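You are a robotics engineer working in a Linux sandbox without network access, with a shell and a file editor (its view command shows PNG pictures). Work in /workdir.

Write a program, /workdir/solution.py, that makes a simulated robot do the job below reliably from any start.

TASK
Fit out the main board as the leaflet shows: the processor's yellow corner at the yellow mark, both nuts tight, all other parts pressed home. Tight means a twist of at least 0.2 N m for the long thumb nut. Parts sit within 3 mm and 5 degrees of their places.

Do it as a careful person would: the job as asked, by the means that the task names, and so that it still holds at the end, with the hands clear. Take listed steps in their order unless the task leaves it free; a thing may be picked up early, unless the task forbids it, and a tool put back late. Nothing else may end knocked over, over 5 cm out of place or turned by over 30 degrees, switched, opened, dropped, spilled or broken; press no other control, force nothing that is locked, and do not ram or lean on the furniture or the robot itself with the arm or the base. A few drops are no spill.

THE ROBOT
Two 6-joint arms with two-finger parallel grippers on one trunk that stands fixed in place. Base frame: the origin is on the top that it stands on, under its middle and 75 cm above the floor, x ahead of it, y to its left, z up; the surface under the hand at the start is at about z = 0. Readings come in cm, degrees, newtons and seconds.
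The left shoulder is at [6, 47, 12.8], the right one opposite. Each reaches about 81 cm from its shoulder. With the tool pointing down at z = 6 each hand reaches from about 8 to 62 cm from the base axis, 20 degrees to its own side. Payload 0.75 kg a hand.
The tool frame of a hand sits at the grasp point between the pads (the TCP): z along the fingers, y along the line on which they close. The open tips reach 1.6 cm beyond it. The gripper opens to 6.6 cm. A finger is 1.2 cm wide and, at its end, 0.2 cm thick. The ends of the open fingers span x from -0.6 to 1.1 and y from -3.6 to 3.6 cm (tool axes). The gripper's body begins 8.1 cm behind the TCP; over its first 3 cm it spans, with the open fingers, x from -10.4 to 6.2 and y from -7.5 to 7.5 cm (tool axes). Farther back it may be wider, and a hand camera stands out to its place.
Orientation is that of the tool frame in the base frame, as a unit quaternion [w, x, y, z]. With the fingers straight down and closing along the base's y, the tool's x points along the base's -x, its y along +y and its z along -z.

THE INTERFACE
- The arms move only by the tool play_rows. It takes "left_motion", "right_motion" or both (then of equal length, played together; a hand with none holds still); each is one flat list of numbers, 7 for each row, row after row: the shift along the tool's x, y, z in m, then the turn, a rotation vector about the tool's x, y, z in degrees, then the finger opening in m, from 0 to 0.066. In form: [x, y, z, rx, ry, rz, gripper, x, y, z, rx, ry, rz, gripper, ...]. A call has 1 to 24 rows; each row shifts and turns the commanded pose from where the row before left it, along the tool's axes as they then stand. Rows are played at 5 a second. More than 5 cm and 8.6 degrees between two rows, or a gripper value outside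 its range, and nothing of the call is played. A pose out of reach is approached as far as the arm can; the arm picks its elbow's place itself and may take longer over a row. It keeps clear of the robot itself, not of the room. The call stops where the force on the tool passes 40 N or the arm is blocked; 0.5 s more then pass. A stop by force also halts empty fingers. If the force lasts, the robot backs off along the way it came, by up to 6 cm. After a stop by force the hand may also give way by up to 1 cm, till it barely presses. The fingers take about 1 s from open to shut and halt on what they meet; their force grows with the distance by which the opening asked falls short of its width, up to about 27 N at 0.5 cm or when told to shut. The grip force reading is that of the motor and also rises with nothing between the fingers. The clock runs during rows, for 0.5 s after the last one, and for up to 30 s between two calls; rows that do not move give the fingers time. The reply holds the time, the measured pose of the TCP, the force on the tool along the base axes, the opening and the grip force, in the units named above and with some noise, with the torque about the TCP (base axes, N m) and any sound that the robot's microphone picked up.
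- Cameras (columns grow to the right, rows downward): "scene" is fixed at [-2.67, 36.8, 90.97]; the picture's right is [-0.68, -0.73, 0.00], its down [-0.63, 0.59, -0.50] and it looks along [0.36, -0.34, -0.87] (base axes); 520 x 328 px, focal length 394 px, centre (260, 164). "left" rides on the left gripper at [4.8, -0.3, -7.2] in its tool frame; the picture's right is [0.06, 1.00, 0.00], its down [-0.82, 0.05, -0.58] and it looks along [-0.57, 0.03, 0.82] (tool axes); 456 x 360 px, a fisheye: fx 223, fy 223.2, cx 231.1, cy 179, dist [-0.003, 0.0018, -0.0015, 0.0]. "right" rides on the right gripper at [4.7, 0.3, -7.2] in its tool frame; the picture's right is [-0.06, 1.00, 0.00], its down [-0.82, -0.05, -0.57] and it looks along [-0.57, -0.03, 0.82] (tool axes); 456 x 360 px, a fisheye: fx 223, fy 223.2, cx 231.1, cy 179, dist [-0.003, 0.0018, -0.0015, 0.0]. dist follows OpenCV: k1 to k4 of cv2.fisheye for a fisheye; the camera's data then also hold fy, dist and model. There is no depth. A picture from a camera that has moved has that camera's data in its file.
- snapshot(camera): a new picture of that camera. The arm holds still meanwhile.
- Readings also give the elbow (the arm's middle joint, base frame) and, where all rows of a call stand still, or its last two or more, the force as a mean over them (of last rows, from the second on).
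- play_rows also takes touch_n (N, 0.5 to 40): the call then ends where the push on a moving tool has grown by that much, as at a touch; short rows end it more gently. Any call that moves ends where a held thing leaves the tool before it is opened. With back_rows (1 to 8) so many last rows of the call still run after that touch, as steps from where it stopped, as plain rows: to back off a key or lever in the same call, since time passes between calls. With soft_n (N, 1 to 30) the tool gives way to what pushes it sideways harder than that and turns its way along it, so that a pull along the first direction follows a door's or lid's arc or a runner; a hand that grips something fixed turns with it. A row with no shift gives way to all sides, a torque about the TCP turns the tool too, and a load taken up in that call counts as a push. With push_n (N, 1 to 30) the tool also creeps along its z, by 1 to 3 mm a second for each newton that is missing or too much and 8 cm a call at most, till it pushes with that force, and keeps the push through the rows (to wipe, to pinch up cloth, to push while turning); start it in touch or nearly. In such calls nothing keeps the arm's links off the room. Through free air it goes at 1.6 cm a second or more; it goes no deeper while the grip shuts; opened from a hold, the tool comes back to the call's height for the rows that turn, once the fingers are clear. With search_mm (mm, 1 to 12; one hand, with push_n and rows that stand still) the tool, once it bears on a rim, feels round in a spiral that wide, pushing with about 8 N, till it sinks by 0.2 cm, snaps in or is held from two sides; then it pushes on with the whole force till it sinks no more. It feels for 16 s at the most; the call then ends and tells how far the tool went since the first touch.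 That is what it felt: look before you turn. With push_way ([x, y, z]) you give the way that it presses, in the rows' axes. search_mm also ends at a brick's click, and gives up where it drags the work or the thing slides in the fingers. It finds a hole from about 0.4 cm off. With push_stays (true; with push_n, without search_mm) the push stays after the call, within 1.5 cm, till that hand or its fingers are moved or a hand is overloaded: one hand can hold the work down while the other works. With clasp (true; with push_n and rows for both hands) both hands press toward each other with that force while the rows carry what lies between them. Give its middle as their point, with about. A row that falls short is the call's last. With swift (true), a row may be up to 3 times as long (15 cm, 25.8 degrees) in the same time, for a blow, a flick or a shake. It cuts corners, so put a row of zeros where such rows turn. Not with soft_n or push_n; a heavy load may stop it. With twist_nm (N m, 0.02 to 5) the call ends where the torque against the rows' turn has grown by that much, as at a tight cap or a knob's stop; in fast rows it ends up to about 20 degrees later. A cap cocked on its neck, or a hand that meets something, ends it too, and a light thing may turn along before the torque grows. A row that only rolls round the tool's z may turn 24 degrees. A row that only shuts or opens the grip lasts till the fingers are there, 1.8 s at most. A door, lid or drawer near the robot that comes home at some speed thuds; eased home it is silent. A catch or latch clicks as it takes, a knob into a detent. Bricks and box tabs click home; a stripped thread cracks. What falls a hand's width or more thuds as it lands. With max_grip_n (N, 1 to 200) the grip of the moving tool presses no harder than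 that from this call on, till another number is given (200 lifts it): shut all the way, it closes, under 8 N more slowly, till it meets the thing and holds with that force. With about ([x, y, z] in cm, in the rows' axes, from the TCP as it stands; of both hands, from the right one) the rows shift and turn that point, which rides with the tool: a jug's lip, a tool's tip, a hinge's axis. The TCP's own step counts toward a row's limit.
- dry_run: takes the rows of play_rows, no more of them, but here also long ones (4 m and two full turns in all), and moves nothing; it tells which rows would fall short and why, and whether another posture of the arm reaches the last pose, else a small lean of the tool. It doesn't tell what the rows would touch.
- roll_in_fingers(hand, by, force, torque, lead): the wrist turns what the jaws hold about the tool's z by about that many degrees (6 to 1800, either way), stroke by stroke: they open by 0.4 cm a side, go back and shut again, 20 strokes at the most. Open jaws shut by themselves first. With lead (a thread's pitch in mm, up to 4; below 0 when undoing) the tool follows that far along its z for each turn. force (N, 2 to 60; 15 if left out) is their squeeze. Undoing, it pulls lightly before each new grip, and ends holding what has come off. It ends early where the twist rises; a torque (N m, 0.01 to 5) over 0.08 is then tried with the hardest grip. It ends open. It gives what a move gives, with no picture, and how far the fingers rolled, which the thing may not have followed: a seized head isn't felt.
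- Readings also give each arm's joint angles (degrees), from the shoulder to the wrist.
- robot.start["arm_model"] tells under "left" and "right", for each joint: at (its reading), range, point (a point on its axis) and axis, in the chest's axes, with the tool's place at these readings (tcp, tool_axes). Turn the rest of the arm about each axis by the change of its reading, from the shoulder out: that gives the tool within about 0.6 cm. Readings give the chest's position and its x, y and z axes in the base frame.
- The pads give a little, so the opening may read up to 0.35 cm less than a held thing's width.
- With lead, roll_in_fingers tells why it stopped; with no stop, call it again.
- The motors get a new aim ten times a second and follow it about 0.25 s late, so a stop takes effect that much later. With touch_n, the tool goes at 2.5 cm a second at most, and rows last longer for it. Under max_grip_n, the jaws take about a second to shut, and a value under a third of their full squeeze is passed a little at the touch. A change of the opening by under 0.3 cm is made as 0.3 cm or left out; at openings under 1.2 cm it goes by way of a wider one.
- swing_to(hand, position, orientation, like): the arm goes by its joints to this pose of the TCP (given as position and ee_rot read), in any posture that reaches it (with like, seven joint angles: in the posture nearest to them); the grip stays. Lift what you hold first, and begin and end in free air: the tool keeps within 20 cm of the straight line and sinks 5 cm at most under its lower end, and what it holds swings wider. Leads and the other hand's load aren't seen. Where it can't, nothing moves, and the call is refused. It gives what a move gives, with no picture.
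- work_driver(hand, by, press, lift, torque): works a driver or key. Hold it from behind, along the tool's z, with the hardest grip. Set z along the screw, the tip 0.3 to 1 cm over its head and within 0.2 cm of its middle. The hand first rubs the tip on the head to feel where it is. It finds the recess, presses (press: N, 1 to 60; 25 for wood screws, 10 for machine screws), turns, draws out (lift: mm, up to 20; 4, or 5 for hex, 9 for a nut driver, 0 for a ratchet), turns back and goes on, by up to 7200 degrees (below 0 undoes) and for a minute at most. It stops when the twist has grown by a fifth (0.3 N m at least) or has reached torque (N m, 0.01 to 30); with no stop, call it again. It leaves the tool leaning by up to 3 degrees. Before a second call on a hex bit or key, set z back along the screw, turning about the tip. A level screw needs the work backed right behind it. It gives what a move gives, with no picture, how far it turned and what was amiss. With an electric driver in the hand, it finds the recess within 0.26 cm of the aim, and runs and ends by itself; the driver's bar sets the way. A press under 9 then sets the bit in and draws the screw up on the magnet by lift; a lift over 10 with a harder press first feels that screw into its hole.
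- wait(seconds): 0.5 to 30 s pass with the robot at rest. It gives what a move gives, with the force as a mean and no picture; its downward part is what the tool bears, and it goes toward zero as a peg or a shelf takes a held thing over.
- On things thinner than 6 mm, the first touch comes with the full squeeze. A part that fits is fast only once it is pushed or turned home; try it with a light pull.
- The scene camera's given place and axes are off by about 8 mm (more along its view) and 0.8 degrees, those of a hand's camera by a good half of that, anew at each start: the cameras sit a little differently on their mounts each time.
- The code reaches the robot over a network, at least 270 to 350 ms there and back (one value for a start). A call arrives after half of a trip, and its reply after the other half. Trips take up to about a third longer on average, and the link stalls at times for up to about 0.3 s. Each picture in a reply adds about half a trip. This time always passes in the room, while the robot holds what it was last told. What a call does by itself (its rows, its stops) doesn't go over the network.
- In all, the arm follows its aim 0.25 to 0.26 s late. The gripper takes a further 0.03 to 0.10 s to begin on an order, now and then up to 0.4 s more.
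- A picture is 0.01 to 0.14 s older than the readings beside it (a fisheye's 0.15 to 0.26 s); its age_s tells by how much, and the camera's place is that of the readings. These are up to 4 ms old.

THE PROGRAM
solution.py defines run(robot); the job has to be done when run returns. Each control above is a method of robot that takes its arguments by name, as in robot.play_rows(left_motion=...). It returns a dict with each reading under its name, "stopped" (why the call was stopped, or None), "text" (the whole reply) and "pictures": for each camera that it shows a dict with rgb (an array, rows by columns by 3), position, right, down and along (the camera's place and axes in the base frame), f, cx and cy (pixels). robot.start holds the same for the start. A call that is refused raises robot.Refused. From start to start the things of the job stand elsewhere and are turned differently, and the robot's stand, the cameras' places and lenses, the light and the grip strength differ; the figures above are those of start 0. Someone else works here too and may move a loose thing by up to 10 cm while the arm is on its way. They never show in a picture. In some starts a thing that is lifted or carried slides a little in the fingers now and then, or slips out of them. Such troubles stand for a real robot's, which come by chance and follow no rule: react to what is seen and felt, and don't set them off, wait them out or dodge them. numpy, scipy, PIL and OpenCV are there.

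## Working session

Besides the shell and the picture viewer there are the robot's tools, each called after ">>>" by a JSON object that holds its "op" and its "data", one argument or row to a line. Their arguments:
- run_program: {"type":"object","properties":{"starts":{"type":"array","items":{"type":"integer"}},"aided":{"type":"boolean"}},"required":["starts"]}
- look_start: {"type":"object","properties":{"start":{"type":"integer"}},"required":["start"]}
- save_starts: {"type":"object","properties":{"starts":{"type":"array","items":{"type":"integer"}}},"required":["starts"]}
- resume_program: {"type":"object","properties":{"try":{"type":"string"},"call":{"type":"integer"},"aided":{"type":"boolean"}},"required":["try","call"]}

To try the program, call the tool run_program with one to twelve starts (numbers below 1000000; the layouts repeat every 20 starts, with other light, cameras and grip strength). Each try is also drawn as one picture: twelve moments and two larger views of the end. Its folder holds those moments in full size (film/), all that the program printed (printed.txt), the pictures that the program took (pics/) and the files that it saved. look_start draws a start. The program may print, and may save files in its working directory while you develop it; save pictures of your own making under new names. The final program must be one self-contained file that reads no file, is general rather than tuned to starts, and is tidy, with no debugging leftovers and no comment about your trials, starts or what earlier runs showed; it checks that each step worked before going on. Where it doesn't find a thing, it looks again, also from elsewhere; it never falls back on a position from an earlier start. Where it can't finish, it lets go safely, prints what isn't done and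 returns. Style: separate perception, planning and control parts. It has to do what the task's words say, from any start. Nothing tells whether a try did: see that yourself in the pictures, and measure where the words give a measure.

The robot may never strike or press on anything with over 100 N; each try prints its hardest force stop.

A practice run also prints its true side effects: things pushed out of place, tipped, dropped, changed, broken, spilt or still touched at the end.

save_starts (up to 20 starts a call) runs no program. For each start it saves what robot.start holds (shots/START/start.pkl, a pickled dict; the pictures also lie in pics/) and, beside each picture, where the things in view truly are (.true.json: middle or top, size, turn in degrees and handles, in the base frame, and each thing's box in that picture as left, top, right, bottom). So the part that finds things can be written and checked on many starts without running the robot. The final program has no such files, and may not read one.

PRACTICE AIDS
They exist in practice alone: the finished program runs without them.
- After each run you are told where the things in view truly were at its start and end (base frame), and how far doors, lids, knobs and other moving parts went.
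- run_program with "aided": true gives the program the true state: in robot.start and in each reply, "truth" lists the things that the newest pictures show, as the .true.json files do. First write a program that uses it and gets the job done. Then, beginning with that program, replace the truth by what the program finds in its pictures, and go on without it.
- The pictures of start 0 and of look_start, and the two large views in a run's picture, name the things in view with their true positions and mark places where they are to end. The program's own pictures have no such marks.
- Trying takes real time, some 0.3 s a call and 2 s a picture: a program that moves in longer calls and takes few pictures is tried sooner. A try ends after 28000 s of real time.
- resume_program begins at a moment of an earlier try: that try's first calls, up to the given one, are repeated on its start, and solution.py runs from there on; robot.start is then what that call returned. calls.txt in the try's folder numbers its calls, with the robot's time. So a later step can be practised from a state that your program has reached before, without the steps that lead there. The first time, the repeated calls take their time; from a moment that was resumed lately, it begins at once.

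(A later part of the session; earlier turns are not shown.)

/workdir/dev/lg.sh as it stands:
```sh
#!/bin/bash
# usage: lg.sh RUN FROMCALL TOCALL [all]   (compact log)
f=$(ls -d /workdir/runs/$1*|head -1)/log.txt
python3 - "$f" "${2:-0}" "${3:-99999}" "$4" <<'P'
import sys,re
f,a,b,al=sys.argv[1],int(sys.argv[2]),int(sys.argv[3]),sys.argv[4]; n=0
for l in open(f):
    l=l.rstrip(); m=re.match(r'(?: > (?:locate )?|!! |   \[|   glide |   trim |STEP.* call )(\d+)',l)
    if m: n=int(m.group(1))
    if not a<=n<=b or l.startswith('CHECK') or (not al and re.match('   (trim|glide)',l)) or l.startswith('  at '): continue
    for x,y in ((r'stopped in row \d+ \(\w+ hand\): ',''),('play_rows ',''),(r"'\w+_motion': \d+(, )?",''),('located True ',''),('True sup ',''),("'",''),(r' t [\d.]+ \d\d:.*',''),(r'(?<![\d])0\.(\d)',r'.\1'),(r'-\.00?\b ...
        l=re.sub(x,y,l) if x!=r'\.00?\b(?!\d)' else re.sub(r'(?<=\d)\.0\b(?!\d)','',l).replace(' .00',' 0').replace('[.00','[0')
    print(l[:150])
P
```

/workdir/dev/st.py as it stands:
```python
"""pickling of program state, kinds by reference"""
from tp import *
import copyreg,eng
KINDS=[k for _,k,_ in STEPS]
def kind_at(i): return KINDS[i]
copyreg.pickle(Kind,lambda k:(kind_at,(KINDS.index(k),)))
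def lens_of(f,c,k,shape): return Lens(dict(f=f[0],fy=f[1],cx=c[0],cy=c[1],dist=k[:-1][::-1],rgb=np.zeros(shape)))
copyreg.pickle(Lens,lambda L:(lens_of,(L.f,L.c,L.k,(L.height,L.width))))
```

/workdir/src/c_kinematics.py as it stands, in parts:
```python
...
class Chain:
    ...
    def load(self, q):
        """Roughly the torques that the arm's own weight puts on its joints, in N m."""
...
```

```bash
cd /workdir; python3 dev/sum.py 027 | cut -c1-400; bash dev/lg.sh 027_start10 735 830 | head -120
```

```text
027_start0 0:17 1:26 2:20 3:24 4:36 5:40 6:43 7:75 8:289 | FAILED second yellow plug / END 614 1462.5 17:15:57 rss 468 cpu 261
    2yell:336gone 383the part is not to be found 429the part is not to be found 475the part is not to be found 521the part is not to be found 567the part is not to be found 613the part is not to be found
027_start10 0:33 1:252 2:52 3:22 4:55 5:40 6:25 7:32 8:60 9:22 10:80 11:-715 | FAILED second nut / Traceback (most recent call last):
    proce:49STOP beepe:101miss 141miss 208miss 267miss 269HELDUP chips:354gone purpl:420miss 2yell:555gone 2nut:766miss 799gone 847miss 871miss 897miss 935miss 969miss
027_start115 0:20 1:42 | FAILED beeper / END 104 350.6 16:54:17 rss 470 cpu 145
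    beepe:70STOP 74NOWAY 78NOWAY 86NOWAY 90NOWAY 95NOWAY 103NOWAY
027_start116 0:16 1:47 2:23 3:153 4:27 5:39 6:28 | FAILED white plug / END 376 839.9 17:05:11 rss 470 cpu 114
    teal :206miss 227gone white:348NOWAY 354NOWAY 358NOWAY 363NOWAY 367NOWAY 371NOWAY 375NOWAY
027_start12 0:16 1:61 2:23 3:23 4:38 5:40 6:54 7:44 8:42 9:25 10:87 11:78 12:22 13:22 14:25 15:36 16:31 | FAILED green card / END 711 1940.4 17:29:36 rss 538 cpu 215
    beepe:91miss green:680NOWAY 686NOWAY 691NOWAY 696NOWAY 701NOWAY 705NOWAY 709NOWAY
027_start4 0:18 1:33 2:22 3:36 4:18 5:19 6:44 7:29 8:26 9:20 10:75 11:186 12:19 13:30 14:30 15:60 16:292 | END 1001 2596.8 17:51:06 rss 546 cpu 289
    2nut:386gone 434gone 460gone 500gone green:716nomeet 780miss 815miss 838gone 909miss 980miss
 confirm ok noloc [-.01 .05 .05 | .1 .2 3.8] T[-.14 -.04 -.04] yaw -77/-161 tilt 0/0
 > 741 pick r w2.4 t0 c.4
 confirm ok [.11 .01 .01 | -.3 -.3 3.4] T[-.04 -.02 -.03] yaw -77/37 tilt 0/0
 closed [.10 0 .02 | .1 -.2 .3] then [-.07 -.06 -.11 | -.3 .0 -.2]
 held1 True m 1.46 [-.09 .03 -.05 | -.1 1.4 0] w 2.38 T[-.05 -.11 -.13] yaw -78/37 tilt 1/1
 > 749 seat r w2.4 t1 c.1
 held1 True m 1.12 1.21 [.09 .01 -.01 | .1 -1.3 0] w 2.20 T[.11 -.06 -.09] yaw 89/-135 tilt 1/1
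 wr< [.04 -.02 1.08 | -.2 .1 -.3]
 wr> [-.11 0 .53 | -.4 -.2 -.1]
 held1 False m 1.04 1.16 [.10 -.02 -.21 | .4 -1.4 -.2] w 2.20 T[.04 -.08 -.12] yaw 89/-135 tilt 0/0
 held1 True m 1.19 1.24 [.05 -.02 -.01 | 0 -.6 -.1] w 2.20 T[.15 -.07 -.09] yaw 89/-135 tilt 1/0
 wr< [.04 .01 1.21 | .0 -.1 -.3]
 wr> [.14 -.11 1.00 | -.1 -.6 -.4]
 held1 True m 1.09 1.12 [0 0 -.04 | -.1 -1 0] w 2.20 T[.18 -.08 -.12] yaw 89/-135 tilt 0/1
!! 766 second nut: did not go into its socket
 held1 True m 1.24 1.32 [.03 0 -.01 | -.2 .3 .0] w 2.20 T[.13 -.11 -.09] yaw 89/-135 tilt 1/0
 > 768 inspect
 fingers .42 n 173 [0 -.01 -.03 | -.2 .1 -.1]
 held2 True m 1.24 1.27 [-.03 0 .07 | .1 .3 0] w 2.20 T[.14 -.06 .13] yaw -1/98 tilt 70/69
 > 772 seat r w2.4 t1 c1.1
 held1 True m 1.26 1.38 noloc [-.02 .01 -.01 | .1 .3 0] w 2.20 T[.09 -.05 -.08] yaw -90/45 tilt 1/0
 wr< [0 .12 1.24 | .4 -.1 -.5]
 wr> [.15 -.13 1.04 | -.1 -.2 .1]
 held1 True m 1.29 1.41 noloc [-.01 0 -.01 | .1 .2 .0] w 2.20 T[.10 -.03 -.10] yaw -90/45 tilt 1/0
 held1 True m 1.25 1.43 noloc [-.02 .01 0 | .1 .3 0] w 2.20 T[.08 -.03 -.13] yaw -90/45 tilt 1/0
 wr< [.01 -.03 1.13 | .0 -.2 -.1]
 wr> [-.09 .04 .55 | -.1 0 -.1]
 held1 True m 1.35 1.35 [.03 0 .01 | .2 .3 0] w 2.20 T[.28 -.18 -.17] yaw -90/45 tilt 0/0
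 [794] {twist_nm: .2} the held thing left the tool; SYNC
 twist False q6 -70 [-1.18 1.19 2.96] w .0 .01 T[.25 .11 -.75] yaw 65/45 tilt 6/0
 twist False q6 166 [ .23 -.03 3.29] w .0 .06 T[.25 -9.99 -.05] yaw -141/45 tilt 0/0
 confirm False False [0 0 0 | .0 .0 .0] T[.25 -9.99 -.05] yaw -141/45 tilt 0/0
!! 799 second nut: is not where it should be
 > locate 799 [ 2.25 -9.49 3. ]
 find 2 views (array([ 5.54, -18.04, 1.58]), array([-.85, .49, .18]), np.True_, T[.24 -.04 -.22] yaw -163/-170 tilt 80/79)
 > 803 pick r w2.4 t19 c3.7
 confirm ok noloc [-.10 .01 .19 | -.4 -1.9 -.9] T[.15 -.01 -.07] yaw -163/-153 tilt 80/81
 closed [-.02 .11 -.02 | .0 0 -.2] then [-.01 -.02 -.05 | 0 0 0]
 held1 True m 1.50 noloc [-.01 .01 -.02 | .0 1.2 -.1] w 2.20 T[.02 -.06 -.13] yaw -163/-153 tilt 80/82
 > 812 stage r w2.4 t61lo c3 @3,-27 up[.0, .0, 1]
 held1 True m 1.47 [-.05 .01 .02 | -.1 -2.4 .3] w 2.20 T[-.03 -.02 .07] yaw 151/-165 tilt 6/4
 confirm ok [-.06 .11 .04 | .8 -.1 -2] T[-.06 -.02 .06] yaw 151/-167 tilt 0/1
 > 820 pick r w2.4 t1 c.5
 confirm ok noloc [0 .01 -.04 | -.8 .0 -2.2] T[-.06 .02 .03] yaw 151/-169 tilt 0/0
 closed [.03 .07 -.05 | .1 0 .1] then [.01 .01 -.02 | .2 .0 0]
 held1 True m 1.56 noloc [-.08 .04 -.04 | -.8 -.2 0] w 2.23 T[-.05 0 .04] yaw 144/-169 tilt 2/1
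 > 829 seat r w2.4 t1 c.1
 held1 True m 1.33 1.38 [.02 .01 .02 | -.2 .2 -.1] w 2.23 T[.34 -.04 -.18] yaw 148/-165 tilt 2/1
```

```bash
cd /workdir; cat > dev/bd.py <<'E'
import sys,glob,pickle,os
sys.path.insert(0,'/workdir/dev')
from st import *
d=glob.glob('/workdir/runs/'+sys.argv[1]+'*')[0]; last=None
for f in sorted(glob.glob(d+'/data/*.pkl')):
    T=pickle.load(open(f,'rb'))['truth']
    if not T: continue
    T=T['things'] if isinstance(T,dict) else T
    if last is None and len(sys.argv)>2: print([(t['name'],t['centre'],t['size']) for t in T])
    for t in T:
        if 'board' in t['name'] :
            k=(t['name'],tuple(t['centre']),t['yaw'])
            if k!=last: print(os.path.basename(f),k)
            last=k; break
E
cd dev; for s in 10 4 12; do echo $s; python3 bd.py 027_start$s | head -40 | cut -c1-200; done
```

```text
10
4
12
0133_held.pkl ('main board leaflet', (67.2, -8.0, 13.3), -90.0)
0146_confirm.pkl ('bare main board', (37.5, -7.0, 3.2), -90.0)
```

```bash
cd /workdir/dev; python3 - <<'E' | cut -c1-1500
import sys,glob,pickle,os
from st import *
f=sorted(glob.glob('/workdir/runs/027_start10/data/*.pkl'))
for g in (f[3],f[-40],f[-3]):
    T=pickle.load(open(g,'rb'))['truth']; T=T['things'] if isinstance(T,dict) else T
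    print(os.path.basename(g),[(t['name'],t['centre'],t['yaw']) for t in T])
E
ls /workdir/runs/027_start10 | head -40; cat /workdir/runs/027_start10/printed.txt | tail -30 | cut -c1-600
```

```text
0064_held.pkl [('processor', [39.5, -1.4, 5.8], -90.0), ('heat sink', [47.8, -22.0, 2.3], -90.0), ('processor fan', [33.9, -27.2, 1.6], -123.0), ('long thumb nut', [40.0, -14.5, 2.7], -90.0), ('blue memory module', [28.0, -22.0, 2.6], -90.0), ('long thumb nut', [38.8, -19.8, 1.8], 71.0), ('blue memory module', [23.4, -22.0, 2.6], -90.0), ('green network card', [53.0, 35.0, 1.3], 25.0), ('red sound card', [34.4, 27.5, 1.6], 124.0), ('chipset cooler', [54.3, 15.2, 1.2], 83.0), ('black beeper', [44.4, 24.4, 1.5], -29.0), ('orange firmware module', [43.9, 32.2, 1.7], 90.0), ('purple security module', [53.4, 27.6, 0.8], 11.0), ('teal flash module', [29.8, 19.4, 1.5], -132.0), ('yellow loopback plug', [19.2, 13.3, 1.1], -40.0), ('yellow loopback plug', [21.9, 16.8, 1.4], -136.0)]
0806_confirm.pkl [('processor', [39.4, -1.5, 3.7], -91.0), ('heat sink', [39.4, -1.5, 5.4], -91.0), ('processor fan', [33.9, -27.2, 1.6], -123.0), ('long thumb nut', [39.5, 3.5, 6.3], -141.0), ('blue memory module', [28.0, -22.0, 2.6], -90.0), ('long thumb nut', [42.8, -15.0, 1.8], -163.0), ('blue memory module', [23.4, -22.0, 2.6], -90.0), ('green network card', [53.3, 35.1, 1.3], 26.0), ('red sound card', [30.3, 27.7, 1.6], -71.0), ('chipset cooler', [37.8, 7.0, 4.2], 0.0), ('black beeper', [31.4, 7.8, 4.2], 90.0), ('orange firmware module', [44.1, 13.3, 4.3], 89.0), ('purple security module', [44.0, 10.1, 4.3], 89.0), ('teal flash module', [44.0, 6.9, 4.3], 89.0), ('yellow loopback plug', [45.4, 2.1, 4.7], 89.0), ('yellow loopback plug', [45.3, -1.6, 4.7], 89.0)]
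0959_held.pkl [('processor', [39.3, -1.6, 3.7], -91.0), ('heat sink', [39.3, -1.6, 5.4], -92.0), ('processor fan', [33.9, -27.2, 1.6], -123.0), ('long thumb nut', [39.4, 3.4, 6.3], -141.0), ('blue memory module', [28.0, -22.0, 2.6], -90.0), ('long thumb nut', [39.6, -6.5, 7.4], -39.0), ('blue memory module', [23.4, -22.0, 2.6], -90.0), ('green network card', [53.3, 35.1, 1.3], 27.0), ('red sound card', [30.3, 27.8, 1.6], -71.0), ('chipset cooler', [37.7, 6.9, 4.2], -1.0), ('black beeper', [31.3, 7.8, 4.2], 89.0), ('orange firmware module', [44.1, 13.2, 4.3], 89.0), ('purple security module', [44.0, 10.0, 4.3], 89.0), ('teal flash module', [43.9, 6.8, 4.3], 89.0), ('yellow loopback plug', [45.3, 1.9, 4.7], 89.0), ('yellow loopback plug', [45.2, -1.8, 4.7], 88.0)]
calls.txt
cp_0.pkl
cp_1.pkl
cp_10.pkl
cp_11.pkl
cp_2.pkl
cp_3.pkl
cp_4.pkl
cp_5.pkl
cp_6.pkl
cp_7.pkl
cp_8.pkl
cp_9.pkl
data
film
film.png
follow.pkl
log.txt
pics
printed.txt
shots
solution.py
views.pkl
```

```bash
cd /workdir; cat > dev/bd.py <<'E'
import sys,glob,pickle,os
sys.path.insert(0,'/workdir/dev')
from st import *
d=glob.glob('/workdir/runs/'+sys.argv[1]+'*')[0]; last=None; out=[]
for f in sorted(glob.glob(d+'/data/*.pkl')):
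    T=pickle.load(open(f,'rb'))['truth']
    if not T: continue
    T=T['things'] if isinstance(T,dict) else T
    for t in T:
        if t['name']=='processor' and t['centre'][2]<3.9 and t['centre'][2]>3.5:
            k=(*t['centre'][:2],t['yaw'])
            if k!=last: out.append(f'{os.path.basename(f)[:4]}:{k}')
            last=k; break
print(' '.join(out))
E
cd dev; for s in 10 4 12 0 116; do echo $s; python3 bd.py 027_start$s | cut -c1-900; done; grep STEP ../runs/027_start10/log.txt | cut -c1-50; bash lg.sh 027_start10 655 740 | head -70
```

```text
10
0075:(39.7, -1.5, -90.0) 0715:(39.6, -1.4, -90.0) 0793:(39.5, -1.4, -90.0) 0799:(39.4, -1.5, -91.0) 0839:(39.3, -1.6, -91.0)
4
0062:(39.7, -6.5, -90.0) 0384:(39.6, -6.6, -90.0)
12
0060:(39.7, -11.5, -90.0) 0497:(39.6, -11.6, -90.0) 0621:(39.5, -11.6, -90.0)
0
0061:(39.7, -1.5, -90.0)
116
0059:(39.7, -1.5, -90.0)
STEP 0 processor call 42 t 74.5 16:47:16 rss 199 c
STEP 1 beeper call 75 t 158.5 16:49:05 rss 213 cpu
STEP 2 chipset cooler call 327 t 819.5 17:06:30 rs
STEP 3 teal module call 379 t 961.9 17:09:22 rss 4
STEP 4 purple module call 401 t 1012.1 17:10:17 rs
STEP 5 orange module call 456 t 1134.6 17:13:01 rs
STEP 6 white plug call 496 t 1216.6 17:14:34 rss 4
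STEP 7 first yellow plug call 521 t 1275.7 17:15:4
STEP 8 second yellow plug call 553 t 1353.6 17:17:
STEP 9 heat sink call 613 t 1486.9 17:20:20 rss 46
STEP 10 first nut call 635 t 1534.7 17:21:18 rss 4
STEP 11 second nut call 715 t 1812.9 17:27:18 rss 
 closed [-.01 .04 -.02 | .0 -.2 0] then [-.02 0 -.02 | .0 0 .0]
 held1 True m 1.57 [-.01 -.01 0 | .4 -.1 0] w 2.38 T[-.03 .06 -.07] yaw -150/-35 tilt 1/1
 > 661 seat l w2.4 t0 c.1
 held1 True m 1.28 1.29 [.01 0 0 | .1 .0 .0] w 2.38 T[.08 -.01 .04] yaw -114/0 tilt 0/0
 wr< [-.07 .05 1.46 | .3 .2 .2]
 wr> [.03 .05 .65 | .3 -.2 .4]
 held1 True m 1.31 1.35 [0 0 -.01 | -.1 .3 .0] w 2.38 T[.07 .02 .02] yaw -114/0 tilt 0/0
 twist False q6 -165 [0. 0. 2.91] w 2.2 -.29 T[.05 .01 -.65] yaw -111/0 tilt 0/0
 twist False q6 166 [ 0. -.01 2.83] w 2.2 .04 T[.05 .01 -.55] yaw -81/0 tilt 0/0
 twist False q6 -166 [.04 .1 3.03] w 3.31 -.04 T[.05 .01 -.55] yaw -81/0 tilt 0/0
 twist False q6 166 [ 0. -.02 2.65] w 2.34 .04 T[.05 .01 -.45] yaw -51/0 tilt 0/0
 twist False q6 -166 [ .01 -.03 2.79] w 3.35 -.03 T[.05 .01 -.45] yaw -51/0 tilt 0/0
 twist False q6 166 [ .04 -.03 2.72] w 2.3 .09 T[.05 .01 -.35] yaw -25/0 tilt 0/0
 twist False q6 -166 [-.03 .05 2.75] w 3.31 -.02 T[.05 .01 -.35] yaw -25/0 tilt 0/0
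 twist False q6 166 [-.04 .03 2.68] w 2.2 .07 T[.05 .01 -.25] yaw 8/0 tilt 0/0
 twist False q6 -166 [ .1 -.02 3.1 ] w 3.31 -.02 T[.05 .01 -.25] yaw 8/0 tilt 0/0
 twist False q6 166 [-.04 .01 2.61] w 2.38 .08 T[.05 .01 -.15] yaw 37/0 tilt 0/0
 twist False q6 -166 [ .15 -.15 3.32] w 3.35 -.05 T[.05 .01 -.15] yaw 37/0 tilt 0/0
 twist False q6 166 [-.05 .05 2.69] w 2.23 .09 T[.05 .01 -.05] yaw 55/0 tilt 0/0
 twist False q6 -166 [ .08 -.05 2.8 ] w 3.31 .01 T[.05 .01 -.05] yaw 55/0 tilt 0/0
 [711] {twist_nm: .2} the torque grew by the amount asked; SYNC
 twist True q6 44 [ .01 -.12 2.81] w 2.23 -.2 T[.05 .01 -.05] yaw -139/0 tilt 0/0
 torque .40 q6 45 w 2.20 T[.05 -.09 -.05] yaw -140/0 tilt 0/0
 confirm ok [0 .07 .21 | -.6 .3 2] T[.06 0 .16] yaw -140/2 tilt 0/1
STEP 11 second nut call 715
 > 715 pick r w2.4 t35lo c3.4
 confirm ok [-.06 0 -.02 | -.9 -2.4 .7] T[-.03 -.01 0] yaw 71/-19 tilt 80/80
 closed [-.05 -.01 -.03 | .0 -.2 .2] then [.01 -.01 -.01 | .0 .0 -.2]
 held1 True m 1.49 [-.09 .01 -.05 | .0 -.2 .0] w 2.23 T[-.02 .09 -.02] yaw 75/-19 tilt 79/79
 > 725 stage r w2.4 t45 c2.7 @3,-27 up[.0, .0, 1]
 held1 False m .85 1.00 [.25 .07 -.15 | .9 1.5 -.2] w 2.23 T[-.03 -.21 -.12] yaw -78/-165 tilt 1/1
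 > 728 inspect
 fingers .31 n 123 [.09 -.02 .13 | .0 .0 0]
 held2 True m 1.19 1.35 [.08 .08 .03 | .7 -.2 .2] w 2.23 T[.03 -.05 .02] yaw -24/-115 tilt 50/49
 > 732 stage r w2.4 t45 c2.7 @3,-27 up[.0, .0, 1]
 held1 True m .83 .94 noloc [.01 -.03 .01 | -.2 .2 -.2] w 2.23 T[-.11 .01 -.07] yaw -78/-165 tilt 1/0
 confirm ok noloc [-.01 .05 .05 | .1 .2 3.8] T[-.14 -.04 -.04] yaw -77/-161 tilt 0/0
```

```bash
cd /workdir; cat src/e_calibration.py
```

```text
# ======================================================================================
# Perception: where the hands and their cameras truly are
# ======================================================================================


class Calibration:
    """Maps motor readings to true poses in the kit's frame, and learns that map from pictures.

    Its numbers are the base's place, then for each arm the joints' offsets, their give under load and
    the error of the camera's mount."""

    ARM = np.r_[np.radians([1.0, 0.8, 0.8, 2, 2, 2]), np.radians([0.001, 0.06, 0.12, 0.5, 0.5, 0.01]),
                [0.4] * 3, np.radians([0.5] * 3)]
    SIGMA = np.r_[3, 3, 0.1, np.radians([0.05, 0.05, 3]), ARM, ARM]
    UNMODELLED = np.linalg.inv(spread(0.04, 0.12))

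    def __init__(self, chains, mounts):
        self.chains, self.mounts = chains, mounts
        self.stand = np.eye(4)
        self.x = np.zeros(len(self.SIGMA))
        self.covariance = np.diag(self.SIGMA ** 2)
        self.records = []

    def _terms(self, side, x):
        x = self.x if x is None else x
        own = x[6:].reshape(2, -1)[SIDES.index(side)]
        return nudge(self.stand, x[:6]), own[:6], own[6:12], own[12:]

    def base(self):
        return self._terms(SIDES[0], None)[0]

    def tool(self, side, q, x=None):
        base, offsets, give, _ = self._terms(side, x)
        chain = self.chains[side]
        return base @ chain.forward(q + offsets + give * chain.load(q))

    def mount(self, side, x=None):
        return nudge(self.mounts[side], self._terms(side, x)[3])

    def camera(self, side, q, x=None):
        return self.tool(side, q, x) @ self.mount(side, x)

    def posture(self, side, M):
        """The readings at which the tool truly is at M."""
        base, offsets, give, _ = self._terms(side, None)
        chain = self.chains[side]
        q = chain.inverse(inv(base) @ M) - offsets
        return q - give * chain.load(q)

    def _slopes(self, predict):
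        """Poses predicted from the present numbers, and how they change with each number."""
        now = predict(self.x)
        slopes = np.zeros(now.shape[:-2] + (6, len(self.x)))
        for k, step in enumerate(np.diag(self.SIGMA) * 1e-3):
            moved = predict(self.x + step)
            W = moved[..., :3, :3] @ np.swapaxes(now[..., :3, :3], -1, -2)
            slopes[..., :3, k] = (moved[..., :3, 3] - now[..., :3, 3]) / step[k]
            slopes[..., 3:, k] = W[..., [2, 0, 1], [1, 2, 0]] / step[k]
        return now, slopes

    def doubt(self, side, q):
        """Covariance of the camera's predicted pose."""
        J = self._slopes(lambda x: self.camera(side, q, x))[1]
        return J @ self.covariance @ J.T + self.UNMODELLED

    def learn(self, side, q, M, information):
        """Takes in a camera pose seen at readings q, or with q None a camera's pose on its tool."""
        floor = self.UNMODELLED if q is not None else np.linalg.inv(spread(0.02, 0.1))
        self.records.append((side, q, M, np.linalg.solve(np.eye(6) + information @ floor, information)))
        groups = [[r for r in self.records if r[0] == s and (r[1] is None) == fixed] for s in SIDES for fixed in (0, 1)]
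        groups = [g for g in groups if g]

        def predict(x):
            return np.concatenate([np.tile(self.mount(g[0][0], x), (len(g), 1, 1)) if g[0][1] is None
                                   else self.camera(g[0][0], np.array([r[1] for r in g]), x) for g in groups])

        for _ in range(2):
            H, b = np.diag(self.SIGMA ** -2), -self.x / self.SIGMA ** 2
            for (_, _, seen, W), predicted, J in zip(sum(groups, []), *self._slopes(predict)):
                error = difference(seen, predicted)
                if seen is not M:
                    W = W / (1 + error @ W @ error / 15)
                H, b = H + J.T @ W @ J, b + J.T @ W @ error
            self.covariance = np.linalg.inv(H)
            self.x = self.x + self.covariance @ b


def plan_view(view, centre, half, cell, height):
    """The picture as seen from above on a level plane, and where it is valid; rows run along x."""
    ticks = np.arange(-half, half + cell / 2, cell)
    points = np.dstack(np.meshgrid(ticks + centre[0], ticks + centre[1], [height], indexing="ij"))
    pixels = view.project(points)
    return view.sample(pixels), view.shows(pixels), points


def find_kit(view):
    """Rough pose of the kit in the frame of the view's pose, by matching the board's look from above."""
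    cell = 0.4
    image, valid, points = plan_view(view, view.pose[:2, 3], 44, cell, BOARD_TOP)
    red = np.log(image[..., 0] + 20)
    valid = valid.astype(np.float32)
    local = cv2.GaussianBlur(red * valid, (0, 0), 12) / (cv2.GaussianBlur(valid, (0, 0), 12) + 1e-3)
    red = np.clip(red - local, -0.5, 0.5) * valid
    ticks = np.arange(-45, 46) * cell
    eye = np.array([0, 0, 500.0])
    floor = np.dstack(np.meshgrid(ticks, ticks, [BOARD_TOP], indexing="ij")).reshape(-1, 3)
    look = np.log(cast([(KIT, np.eye(4))] + GROUND, eye, unit(floor - eye)).colour[:, 0] + 20).reshape(91, 91)
    near = ((np.abs(floor[:, 0]) < 12) & (np.abs(floor[:, 1]) < 15)).reshape(91, 91)
    look = ((look - cv2.GaussianBlur(look, (0, 0), 12)) * near).astype(np.float32)
    found = []
    for yaw in range(0, 360, 3):
        turned = cv2.warpAffine(look, cv2.getRotationMatrix2D((45, 45), yaw, 1), (91, 91))
        _, score, _, (j, i) = cv2.minMaxLoc(cv2.matchTemplate(red, turned, cv2.TM_CCORR))
        found.append((score, yaw, points[i + 45, j + 45] * [1, 1, 0]))
    _, yaw, place = max(found, key=lambda f: f[0])
    return [pose(turn(Z, yaw + flip), place) for flip in (0, 180)]


def best_shifts(view, solid, M, edges, radius, count):
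    """The shifts in the picture, up to radius pixels, at which the model's edges match best."""
    keep = np.linspace(0, len(edges.index) - 1, min(len(edges.index), 500)).astype(int)
    _, pixels, normals = edge_frames(view, solid, M, edges.index[keep])
    stride = max(1.0, radius / 12)
    smooth = cv2.GaussianBlur(view.rgb, (0, 0), 0.8 * stride)
    shifts = np.dstack(np.meshgrid(*[np.arange(-12, 13) * stride] * 2)).reshape(-1, 2)
    shifts = shifts[np.linalg.norm(shifts, axis=1) <= radius]
    places = pixels[:, None] + shifts
    change = view.sample(places + stride * normals[:, None], smooth) - view.sample(places - stride * normals[:, None], smooth)
    rise = np.einsum("nsc,nc->ns", change, unit(edges.contrast[keep]) @ OPPONENT)
    score = (np.tanh(rise / (0.5 * np.linalg.norm(edges.contrast[keep], axis=1))[:, None]) * view.shows(places)).sum(0)
    best = []
    for _ in range(count):
        best.append(shifts[score.argmax()])
        score[np.linalg.norm(shifts - best[-1], axis=1) < 3 * stride] = -1e9
    return best


def locate_camera(view, solid, covariance, others):
    """Fits the camera's pose to the edges of a solid at the origin, starting from the view's pose and its covariance."""
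    guess, eye = view.pose, np.eye(4)
    lever = np.eye(6)
    lever[:3, 3:] = np.cross(guess[:3, 3], np.eye(3)).T
    information = np.linalg.inv(lever @ covariance @ lever.T)
    blur = view.lens.f[0] * np.sqrt(np.trace(covariance[:3, :3]) / guess[2, 3] ** 2 + np.trace(covariance[3:, 3:]))
    starts, reaches = [eye], (4, 2.5, 2)
    if blur > 5:
        edges = visible_edges(view, solid, eye, others)
        if len(edges.index) < 50:
            return Fit(guess, np.zeros((6, 6)), 0, 0.0)
        middle = view.project(solid.points[edges.index].mean(0))
        starts = [shift(guess[:3, 3]) @ pose(between(view.rays(middle), view.rays(middle + s))) @ shift(-guess[:3, 3])
                  for s in best_shifts(view, solid, eye, edges, min(2.5 * blur, 45), 2)]
        reaches = (14, 10, 10, 7, 7, 5, 4, 3, 2, 2) if blur > 12 else (7, 5, 4, 3, 2, 2)
    best = None
    for start in starts:
        fit = fit_pose([view], solid, start, others, information, reaches, prior=eye)
        if best is None or fit.support > best.support:
            best = fit
        if best.support > 0.6:
            break
    return Fit(inv(best.pose) @ guess, lever.T @ best.information @ lever, best.count, best.support)


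def read_pose(reply, side):
    w, x, y, z = reply[side + "_ee_rot"]
    return pose(Rotation.from_quat([x, y, z, w]).as_matrix(), reply[side + "_position"])


def read_camera(picture):
    axes = np.c_[picture["right"], picture["down"], picture["along"]]
    return pose(Rotation.from_matrix(axes).as_matrix(), picture["position"])


class Eyes:
    """Turns the hands' pictures into views with true poses and even colours, and keeps the calibration up to date."""

    def __init__(self, start, chains):
        pictures = start["pictures"]
        self.lenses = {side: Lens(pictures[side]) for side in SIDES}
        mounts = {side: inv(read_pose(start, side)) @ read_camera(pictures[side]) for side in SIDES}
        self.calibration = Calibration(chains, mounts)
        self.gains = {side: np.ones(3) for side in SIDES}
        self.trims = {side: np.eye(4) for side in SIDES}

    def readings(self, side, picture):
        return self.calibration.chains[side].inverse(read_camera(picture) @ inv(self.calibration.mounts[side]))

    def see_fingers(self, side, picture, opening):
        """Learns from the sight of the empty fingers how the camera sits on the hand."""
        lens = self.lenses[side]
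        view = View(np.array(picture["rgb"], np.uint8), lens, self.calibration.mount(side), lens.usable)
        fit = locate_camera(view, Solid(finger_pieces(opening, FINGER[:2]), 0.1), np.linalg.inv(spread(0.3, 0.5)), [])
        if fit.support > 0.45:
            self.calibration.learn(side, None, fit.pose, fit.information)

    def raw_view(self, side, picture, opening):
        lens, mount = self.lenses[side], self.calibration.mount(side)
        coarse = lens.grid[::2, ::2]
        hits = cast([(Solid(finger_pieces(opening), 100), np.eye(4))], mount[:3, 3], coarse.reshape(-1, 3) @ mount[:3, :3].T)
        fingers = cv2.resize((hits.body == 0).reshape(coarse.shape[:2]).astype(np.uint8), (lens.width, lens.height))
        free = lens.usable & (cv2.dilate(fingers, np.ones((7, 7))) == 0)
        return View(np.array(picture["rgb"], np.uint8), lens, self.calibration.camera(side, self.readings(side, picture)), free)

    def find_stand(self, side, picture, opening):
        """Looks for the kit with nothing known of its place; tells whether it was found."""
        calibration, found = self.calibration, []
        calibration.stand = np.eye(4)
        for kit in find_kit(self.raw_view(side, picture, opening)):
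            calibration.stand = inv(kit)
            view = self.raw_view(side, picture, opening)
            found.append((locate_camera(view, KIT, calibration.doubt(side, self.readings(side, picture)), GROUND), inv(kit)))
        fit, calibration.stand = max(found, key=lambda f: f[0].support)
        return fit.support > 0.5 and fit.count > 300

    def develop(self, side, picture, opening, bodies, learn=True):
        """The view that a picture gives; bodies are the parts that may hide the kit."""
        calibration, q = self.calibration, self.readings(side, picture)
        view = self.raw_view(side, picture, opening)
        fit = locate_camera(view, KIT, calibration.doubt(side, q), bodies + GROUND)
        view.located = fit.support > 0.45 and fit.count > 150
        if view.located:
            if learn:
                calibration.learn(side, q, fit.pose, fit.information)
            model, W = calibration.camera(side, q), np.linalg.inv(calibration.doubt(side, q))
            view.pose = nudge(model, np.linalg.solve(W + fit.information, fit.information @ difference(fit.pose, model)))
        self.trims[side] = view.pose @ inv(calibration.camera(side, q))
        self.balance(side, view, bodies)
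        return view

    def balance(self, side, view, bodies):
        """Scales the picture's colours so that mat, table and board have their known ones."""
        rays, seen = view.lens.grid[::7, ::7][view.free[::7, ::7]], view.rgb[::7, ::7][view.free[::7, ::7]]
        rays = rays @ view.pose[:3, :3].T
        hits = cast([(KIT, np.eye(4))] + bodies + GROUND, view.pose[:3, 3], rays)
        places = view.pose[:3, 3] + rays * hits.depth[:, None]
        usable = (hits.normal[:, 2] > 0.9) & (np.abs(places[:, :2] - [-6, 0]) < [24, 37]).all(1) & (seen.max(1) < 253)
        for surfaces in ([MAT], [MAT, TABLE, LAMINATE]):
            chosen = usable & (hits.colour[:, None] == np.array(surfaces)).all(2).any(1)
            if chosen.sum() > 120:
                self.gains[side] = np.median(hits.colour[chosen] / (seen[chosen] + 0.5), axis=0)
                break
        view.gain = self.gains[side].astype(np.float32)

    def tool(self, side, q):
        return self.trims[side] @ self.calibration.tool(side, q)

    def posture(self, side, M):
        return self.calibration.posture(side, inv(self.trims[side]) @ M)
```

```bash
cd /workdir; cat src/d_camera.py; grep -n "KIT" src/*.py | cut -c1-170
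```

```text
# ======================================================================================
# Perception: pictures, and fitting models to their edges
# ======================================================================================

OPPONENT = np.array([[0.33, 0.34, 0.33], [1.0, -1.0, 0.0], [0.5, 0.5, -1.0]])


class Lens:
    """A fisheye lens."""

    def __init__(self, picture):
        self.f = np.array([picture["f"], picture["fy"]])
        self.c = np.array([picture["cx"], picture["cy"]])
        self.k = np.r_[np.array(picture["dist"])[::-1], 1.0]
        self.height, self.width = picture["rgb"].shape[:2]
        pixels = np.dstack(np.meshgrid(np.arange(self.width), np.arange(self.height)))
        self.grid = self.rays(pixels)
        self.usable = np.linalg.norm(pixels - self.c, axis=-1) < 0.49 * self.width

    def project(self, points):
        r = np.hypot(points[..., 0], points[..., 1]) + 1e-12
        theta = np.arctan2(r, points[..., 2])
        return points[..., :2] * (theta * np.polyval(self.k, theta ** 2) / r)[..., None] * self.f + self.c

    def rays(self, pixels):
        xy = (np.asarray(pixels, float) - self.c) / self.f
        d = np.linalg.norm(xy, axis=-1) + 1e-12
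        theta = d
        for _ in range(3):
            theta = d / np.polyval(self.k, theta ** 2)
        return np.concatenate([xy * (np.sin(theta) / d)[..., None], np.cos(theta)[..., None]], -1)


@dataclass
class View:
    """A picture with its lens, the camera's pose and the pixels that show the room rather than the hand."""
    rgb: np.ndarray
    lens: Lens
    pose: np.ndarray
    free: np.ndarray
    located: bool = False
    gain: np.ndarray = field(default_factory=lambda: np.ones(3, np.float32))

    def project(self, points):
        return self.lens.project((np.asarray(points) - self.pose[:3, 3]) @ self.pose[:3, :3])

    def rays(self, pixels):
        return self.lens.rays(pixels) @ self.pose[:3, :3].T

    def distance(self, place):
        return np.linalg.norm(place - self.pose[:3, 3])

    def shows(self, pixels):
        u, v = np.moveaxis(np.round(pixels).astype(int), -1, 0)
        inside = (u >= 0) & (u < self.lens.width) & (v >= 0) & (v < self.lens.height)
        return inside & self.free[v * inside, u * inside]

    def sample(self, pixels, image=None):
        pixels = pixels.astype(np.float32)
        image = self.rgb if image is None else image
        return self.gain * cv2.remap(image, pixels[..., 0], pixels[..., 1], cv2.INTER_LINEAR, borderMode=cv2.BORDER_REPLICATE)


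def shaded(hits):
    """The colour to expect where rays hit: faces that look up are the brightest."""
    return hits.colour * (0.5 + 0.5 * hits.normal[:, 2:3])


@dataclass
class Edges:
    """Visible edge points of a solid in one view: their indices, the change of colour to expect across them, which are on its outline."""
    index: np.ndarray
    contrast: np.ndarray
    outer: np.ndarray


def edge_frames(view, solid, M, index):
    """World points, their pixels and the edges' unit normals in the picture."""
    points = apply(M, solid.points[index])
    pixels = view.project(points)
    along = unit(view.project(points + 0.01 * solid.tangents[index] @ M[:3, :3].T) - pixels)
    return points, pixels, along[:, ::-1] * [-1, 1]


def visible_edges(view, solid, M, others):
    eye = view.pose[:3, 3]
    sight = unit(apply(inv(M), eye) - solid.points)
    facing = (np.einsum("nfk,nk->nf", solid.flanks, sight) > 0).sum(1)
    across = np.abs((solid.tangents * sight).sum(1)) < 0.95
    index = np.flatnonzero(np.where(solid.smooth, facing == 1, facing > 0) & across)
    index = index[view.shows(view.project(apply(M, solid.points[index])))]
    points, pixels, normals = edge_frames(view, solid, M, index)
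    hits = cast([(solid, M)] + others, eye, view.rays(np.vstack([pixels - 0.7 * normals, pixels + 0.7 * normals])))
    n, distance = len(index), np.linalg.norm(points - eye, axis=1)
    depth, own = hits.depth.reshape(2, n), hits.body.reshape(2, n) == 0
    slack = np.where(solid.smooth[index], 0.05, 0.025) * distance
    seen = (own & (np.abs(depth - distance) < slack)).any(0) & (depth > distance - slack).all(0)
    colours = shaded(hits) @ OPPONENT.T
    contrast = colours[n:] - colours[:n]
    seen &= np.linalg.norm(contrast, axis=1) > 10
    return Edges(index[seen], contrast[seen], ~own.all(0)[seen])


def measure_edges(view, solid, M, edges, reach):
    """Looks up to reach pixels across each edge point for the expected change of colour.

    Returns the points, how their offsets change with their world positions, the offsets found and their weights."""
    points, pixels, normals = edge_frames(view, solid, M, edges.index)
    if not len(points):
        return points, points, np.zeros(0), np.zeros(0)
    steps = np.arange(-reach - 1.5, reach + 1.51, 0.5)
    lines = pixels[:, None] + steps[:, None] * normals[:, None]
    along = normals[:, None, ::-1] * [-1, 1]
    strip = sum(view.sample(lines + s * along) for s in (-1, 0, 1)) / 3
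    level = np.einsum("nsc,nc->ns", strip, unit(edges.contrast) @ OPPONENT)
    rise = level[:, 3:] + level[:, 2:-1] - level[:, 1:-2] - level[:, :-3]
    rise = (rise[:, 1:] + rise[:, :-1]) / 4
    free = view.shows(lines)
    before, middle, after = rise[:, :-2], rise[:, 1:-1], rise[:, 2:]
    expected = np.linalg.norm(edges.contrast, axis=1)
    strength = np.minimum(middle / (0.4 * expected[:, None] + 4), 1 + middle / 1e3)
    peaks = np.where((middle >= before) & (middle > after) & free[:, :-6] & free[:, 6:], strength, 0)
    best = (peaks * np.exp(-0.7 * (steps[3:-3] / reach) ** 2)).argmax(1)
    rows = np.arange(len(best))
    a, b, c = before[rows, best], middle[rows, best], after[rows, best]
    offsets = steps[3:-3][best] + 0.25 * np.clip((a - c) / np.minimum(a - 2 * b + c, -1e-6), -1, 1)
    weights = np.where(peaks[rows, best] > 0.2, peaks[rows, best], 0) * np.minimum(b / 25, 1)
    gradient = np.stack([((view.project(points + 0.01 * e) - pixels) * normals).sum(1) / 0.01 for e in (X, Y, Z)], 1)
    return points, gradient, offsets, weights


def robust_step(J, offsets, weights, scale, information, error):
    """Gauss-Newton step that mostly ignores offsets beyond scale, drawn toward error by the given information.

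    Returns the step and the information that the offsets hold."""
    step = np.zeros(J.shape[1])
    for s in (3 * scale, 2 * scale, scale, scale):
        w = weights / (1 + ((offsets - J @ step) / s) ** 2) ** 2 / max(scale, 0.7) ** 2
        H = J.T @ (J * w[:, None])
        step = np.linalg.solve(H + information, J.T @ (w * offsets) + information @ error)
    return step, H


def spread(cm, degrees):
    """Information matrix of a pose that is known to so many cm and degrees."""
    return np.diag(1 / np.r_[np.broadcast_to(cm, 3), np.radians(np.broadcast_to(degrees, 3))] ** 2)


@dataclass
class Fit:
    """A fitted pose, its information matrix, the number of the model's edge points and the share that the pictures bear out.

    match: the like share with the outline counting most, which suits small things."""
    pose: np.ndarray
    information: np.ndarray
    count: int
    support: float
    match: float = 0.0


def fit_pose(views, solid, M, others, information, reaches=(6, 4, 3, 2, 2), prior=None):
    """Refines the pose M of a solid, which stands among the other bodies, from its edges in the views."""
    prior, drawn = M if prior is None else prior, None
    for reach in reaches:
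        if drawn is None or angle(inv(drawn) @ M) > 3 or np.linalg.norm(drawn[:3, 3] - M[:3, 3]) > 0.3:
            drawn, edges = M, [visible_edges(view, solid, M, others) for view in views]
        found = [measure_edges(view, solid, M, e, reach) for view, e in zip(views, edges)]
        points, gradient, offsets, weights = (np.concatenate(column) for column in zip(*found))
        J = np.hstack([gradient, np.cross(points - M[:3, 3], gradient)])
        step, H = robust_step(J, offsets, weights, 0.35 * reach, information, difference(prior, M))
        M = nudge(M, step)
    met, outer = weights * (np.abs(offsets - J @ step) < 1), np.concatenate([e.outer for e in edges])
    say = np.where(outer, 1, min(1, 0.5 * (outer.sum() + 1) / ((~outer).sum() + 1)))
    return Fit(M, H, len(met), np.minimum(2 * met, 1).sum() / max(len(met), 10), say @ np.minimum(4 * met, 1) / max(say.sum(), 10))
src/b_models.py:56:KIT = Solid(board_pieces() + mat_pieces(), 0.3)
src/e_calibration.py:107:    look = np.log(cast([(KIT, np.eye(4))] + GROUND, eye, unit(floor - eye)).colour[:, 0] + 20).reshape(91, 91)
src/e_calibration.py:211:            found.append((locate_camera(view, KIT, calibration.doubt(side, self.readings(side, picture)), GROUND), inv(kit)))
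src/e_calibration.py:219:        fit = locate_camera(view, KIT, calibration.doubt(side, q), bodies + GROUND)
src/e_calibration.py:234:        hits = cast([(KIT, np.eye(4))] + bodies + GROUND, view.pose[:3, 3], rays)
src/f_scene.py:82:        self.floor = raise_heights(np.zeros(CELLS, np.float32), KIT, np.eye(4))
src/f_scene.py:91:        return [(KIT, np.eye(4))] + self.bodies(without) + GROUND
src/g_finding.py:82:        bodies, total, weight = [(KIT, np.eye(4))] + scene.bodies() + GROUND, 0, 0.3
```

```bash
cd /workdir/dev; bash lg.sh 027_start4 383 470 | head -70
```

```text
 confirm ok [-.01 -.01 -.08 | -.2 .2 -.3] T[.05 0 -.13] yaw 174/180 tilt 0/0
STEP 11 second nut call 384
 > 384 pick r w2.4 t27 c3.7
 confirm False True [0 0 0 | .0 .0 .0] T[.06 0 0] yaw 65/152 tilt 80/80
!! 386 second nut: is not where it should be
 > locate 386 [ 4.758 -16.905 1.798]
 find 2 views (array([ 4.75, -16.91, 1.81]), array([.96, .22, .19]), np.True_, T[.05 -.01 .01] yaw 65/15 tilt 80/79)
 > 390 pick r w2.4 t36lo c4.1
 confirm ok [.01 .01 0 | -.4 -.9 .3] T[.06 -.01 .01] yaw 65/153 tilt 80/79
 closed [.03 0 .05 | -.1 -.2 .1] then [-.02 -.04 -.06 | .1 .1 -.1]
 held1 True m 1.64 [.01 .03 -.01 | -.4 -10 .4] w 2.20 T[.03 .02 .02] yaw -27/154 tilt 90/89
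 > 398 stage r w2.4 t55 c2.9 @6,-24 up[0, 0, 1]
 held1 False m -.15 .21 [.24 -.07 .06 | .8 -.6 0] w 2.20 T[.21 -.09 -.09] yaw -72/15 tilt 2/1
 > 400 inspect
 fingers .50 n 143 [-.04 .03 .11 | .2 -.2 .1]
 held2 True m 1.06 1.29 [.07 .09 .23 | -.7 -1.4 1] w 2.20 T[.08 0 -.07] yaw -35/83 tilt 62/62
 > 404 stage r w2.4 t56 c2.9 @6,-24 up[0, 0, 1]
 held1 False m .74 .85 [.23 -.14 -.19 | 1.6 1 -.6] w 2.20 T[.34 -.15 -.02] yaw -86/0 tilt 1/1
 > 407 inspect
 fingers .58 n 148 [-.05 -.04 .11 | .4 -.3 .1]
 held2 True m 1.28 1.31 [.01 .03 .04 | -.4 -.2 .3] w 2.20 T[.12 .06 -.11] yaw -23/87 tilt 62/62
 > 411 stage r w2.4 t57 c2.9 @6,-24 up[0, 0, 1]
 held1 False m .35 .54 [.15 -.13 -.13 | 1.7 .8 -.9] w 2.20 T[.26 -.08 -.14] yaw -85/0 tilt 1/1
 > 414 inspect
 fingers .56 n 140 [-.06 -.02 .09 | .2 -.2 .1]
 held2 True m 1.22 1.27 [0 .03 -.02 | -.4 -.2 .3] w 2.20 T[.10 .08 -.11] yaw -33/82 tilt 60/60
 > 418 stage r w2.4 t57 c2.9 @6,-24 up[0, 0, 1]
 held1 False m .26 .64 [.17 -.17 -.10 | 1.9 1.1 -1] w 2.20 T[.29 -.09 -.10] yaw -84/0 tilt 1/1
 > 421 inspect
 fingers .54 n 147 [-.13 .03 .04 | .3 -.2 .1]
 held2 True m 1.12 1.12 [-.02 0 -.02 | 0 0 .2] w 2.20 T[.14 .06 -.02] yaw -34/54 tilt 66/66
 > 425 stage r w2.4 t57 c2.9 @6,-24 up[0, 0, 1]
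 held1 True m .25 .62 [.01 -.02 0 | .7 .6 .7] w 2.20 T[.28 -.06 -.10] yaw -85/1 tilt 1/2
 confirm False False [0 0 0 | .0 .0 .0] T[.20 .05 -.11] yaw -86/-0 tilt 0/0
!! 434 second nut: is not where it should be
 > locate 434 [ 6.003 -23.954 2.592]
 find 2 views (array([ 5.87, -24.03, 2.68]), array([ 0., -0., 1.]), np.True_, T[.07 -.03 -.02] yaw -86/-3 tilt 0/0)
 > 438 pick r w2.4 t0 c.5
 confirm ok [0 -.01 0 | -.1 .1 -1.1] T[.07 -.03 -.03] yaw -86/26 tilt 0/0
 closed [.14 .04 -.02 | 0 -.4 .8] then [-.03 0 -.04 | -.2 0 0]
 held1 True m 1.63 [-.03 .01 -.03 | .7 .6 0] w 2.38 T[.06 -.04 0] yaw -85/27 tilt 2/1
 > 447 seat r w2.4 t1 c.0
 held1 True m 1.47 [-.01 0 -.01 | .4 -.2 .0] w 2.38 T[.13 .01 0] yaw 23/135 tilt 2/1
 wr< [.01 -.01 1.03 | .1 .0 0]
 wr> [-.01 -.07 .60 | -.2 -.2 .2]
 held1 True m 1.51 [-.01 .01 -.02 | .0 .2 0] w 2.38 T[.15 .07 -.05] yaw 23/135 tilt 0/0
 twist False q6 -166 [-.3 -.31 2.9 ] w 2.2 -.1 T[-.05 -.09 -.75] yaw 141/135 tilt 9/0
 [457] {twist_nm: .2} the held thing left the tool; SYNC
 twist False q6 -42 [-.07 -.01 3.02] w .0 -.02 T[.05 -9.99 -.05] yaw 174/135 tilt 0/0
 confirm False False [0 0 0 | .0 .0 .0] T[.05 -9.99 -.05] yaw 174/135 tilt 0/0
!! 460 second nut: is not where it should be
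 > locate 460 [ 2.25 -9.49 3. ]
 find 2 views (array([ 7.25, -18.87, 1.83]), array([-.35, .92, .19]), np.False_, T[.15 .13 .03] yaw 135/-139 tilt 80/79)
 find 4 views (array([ 7.18, -18.92, 1.8 ]), array([-.94, -.27, .19]), np.True_, T[.08 .08 0] yaw 135/79 tilt 80/79)
 > 468 pick r w2.4 t34lo c3.8
 confirm ok [0 -.01 .01 | -.3 .1 .4] T[.07 .07 0] yaw 135/-135 tilt 80/79
```

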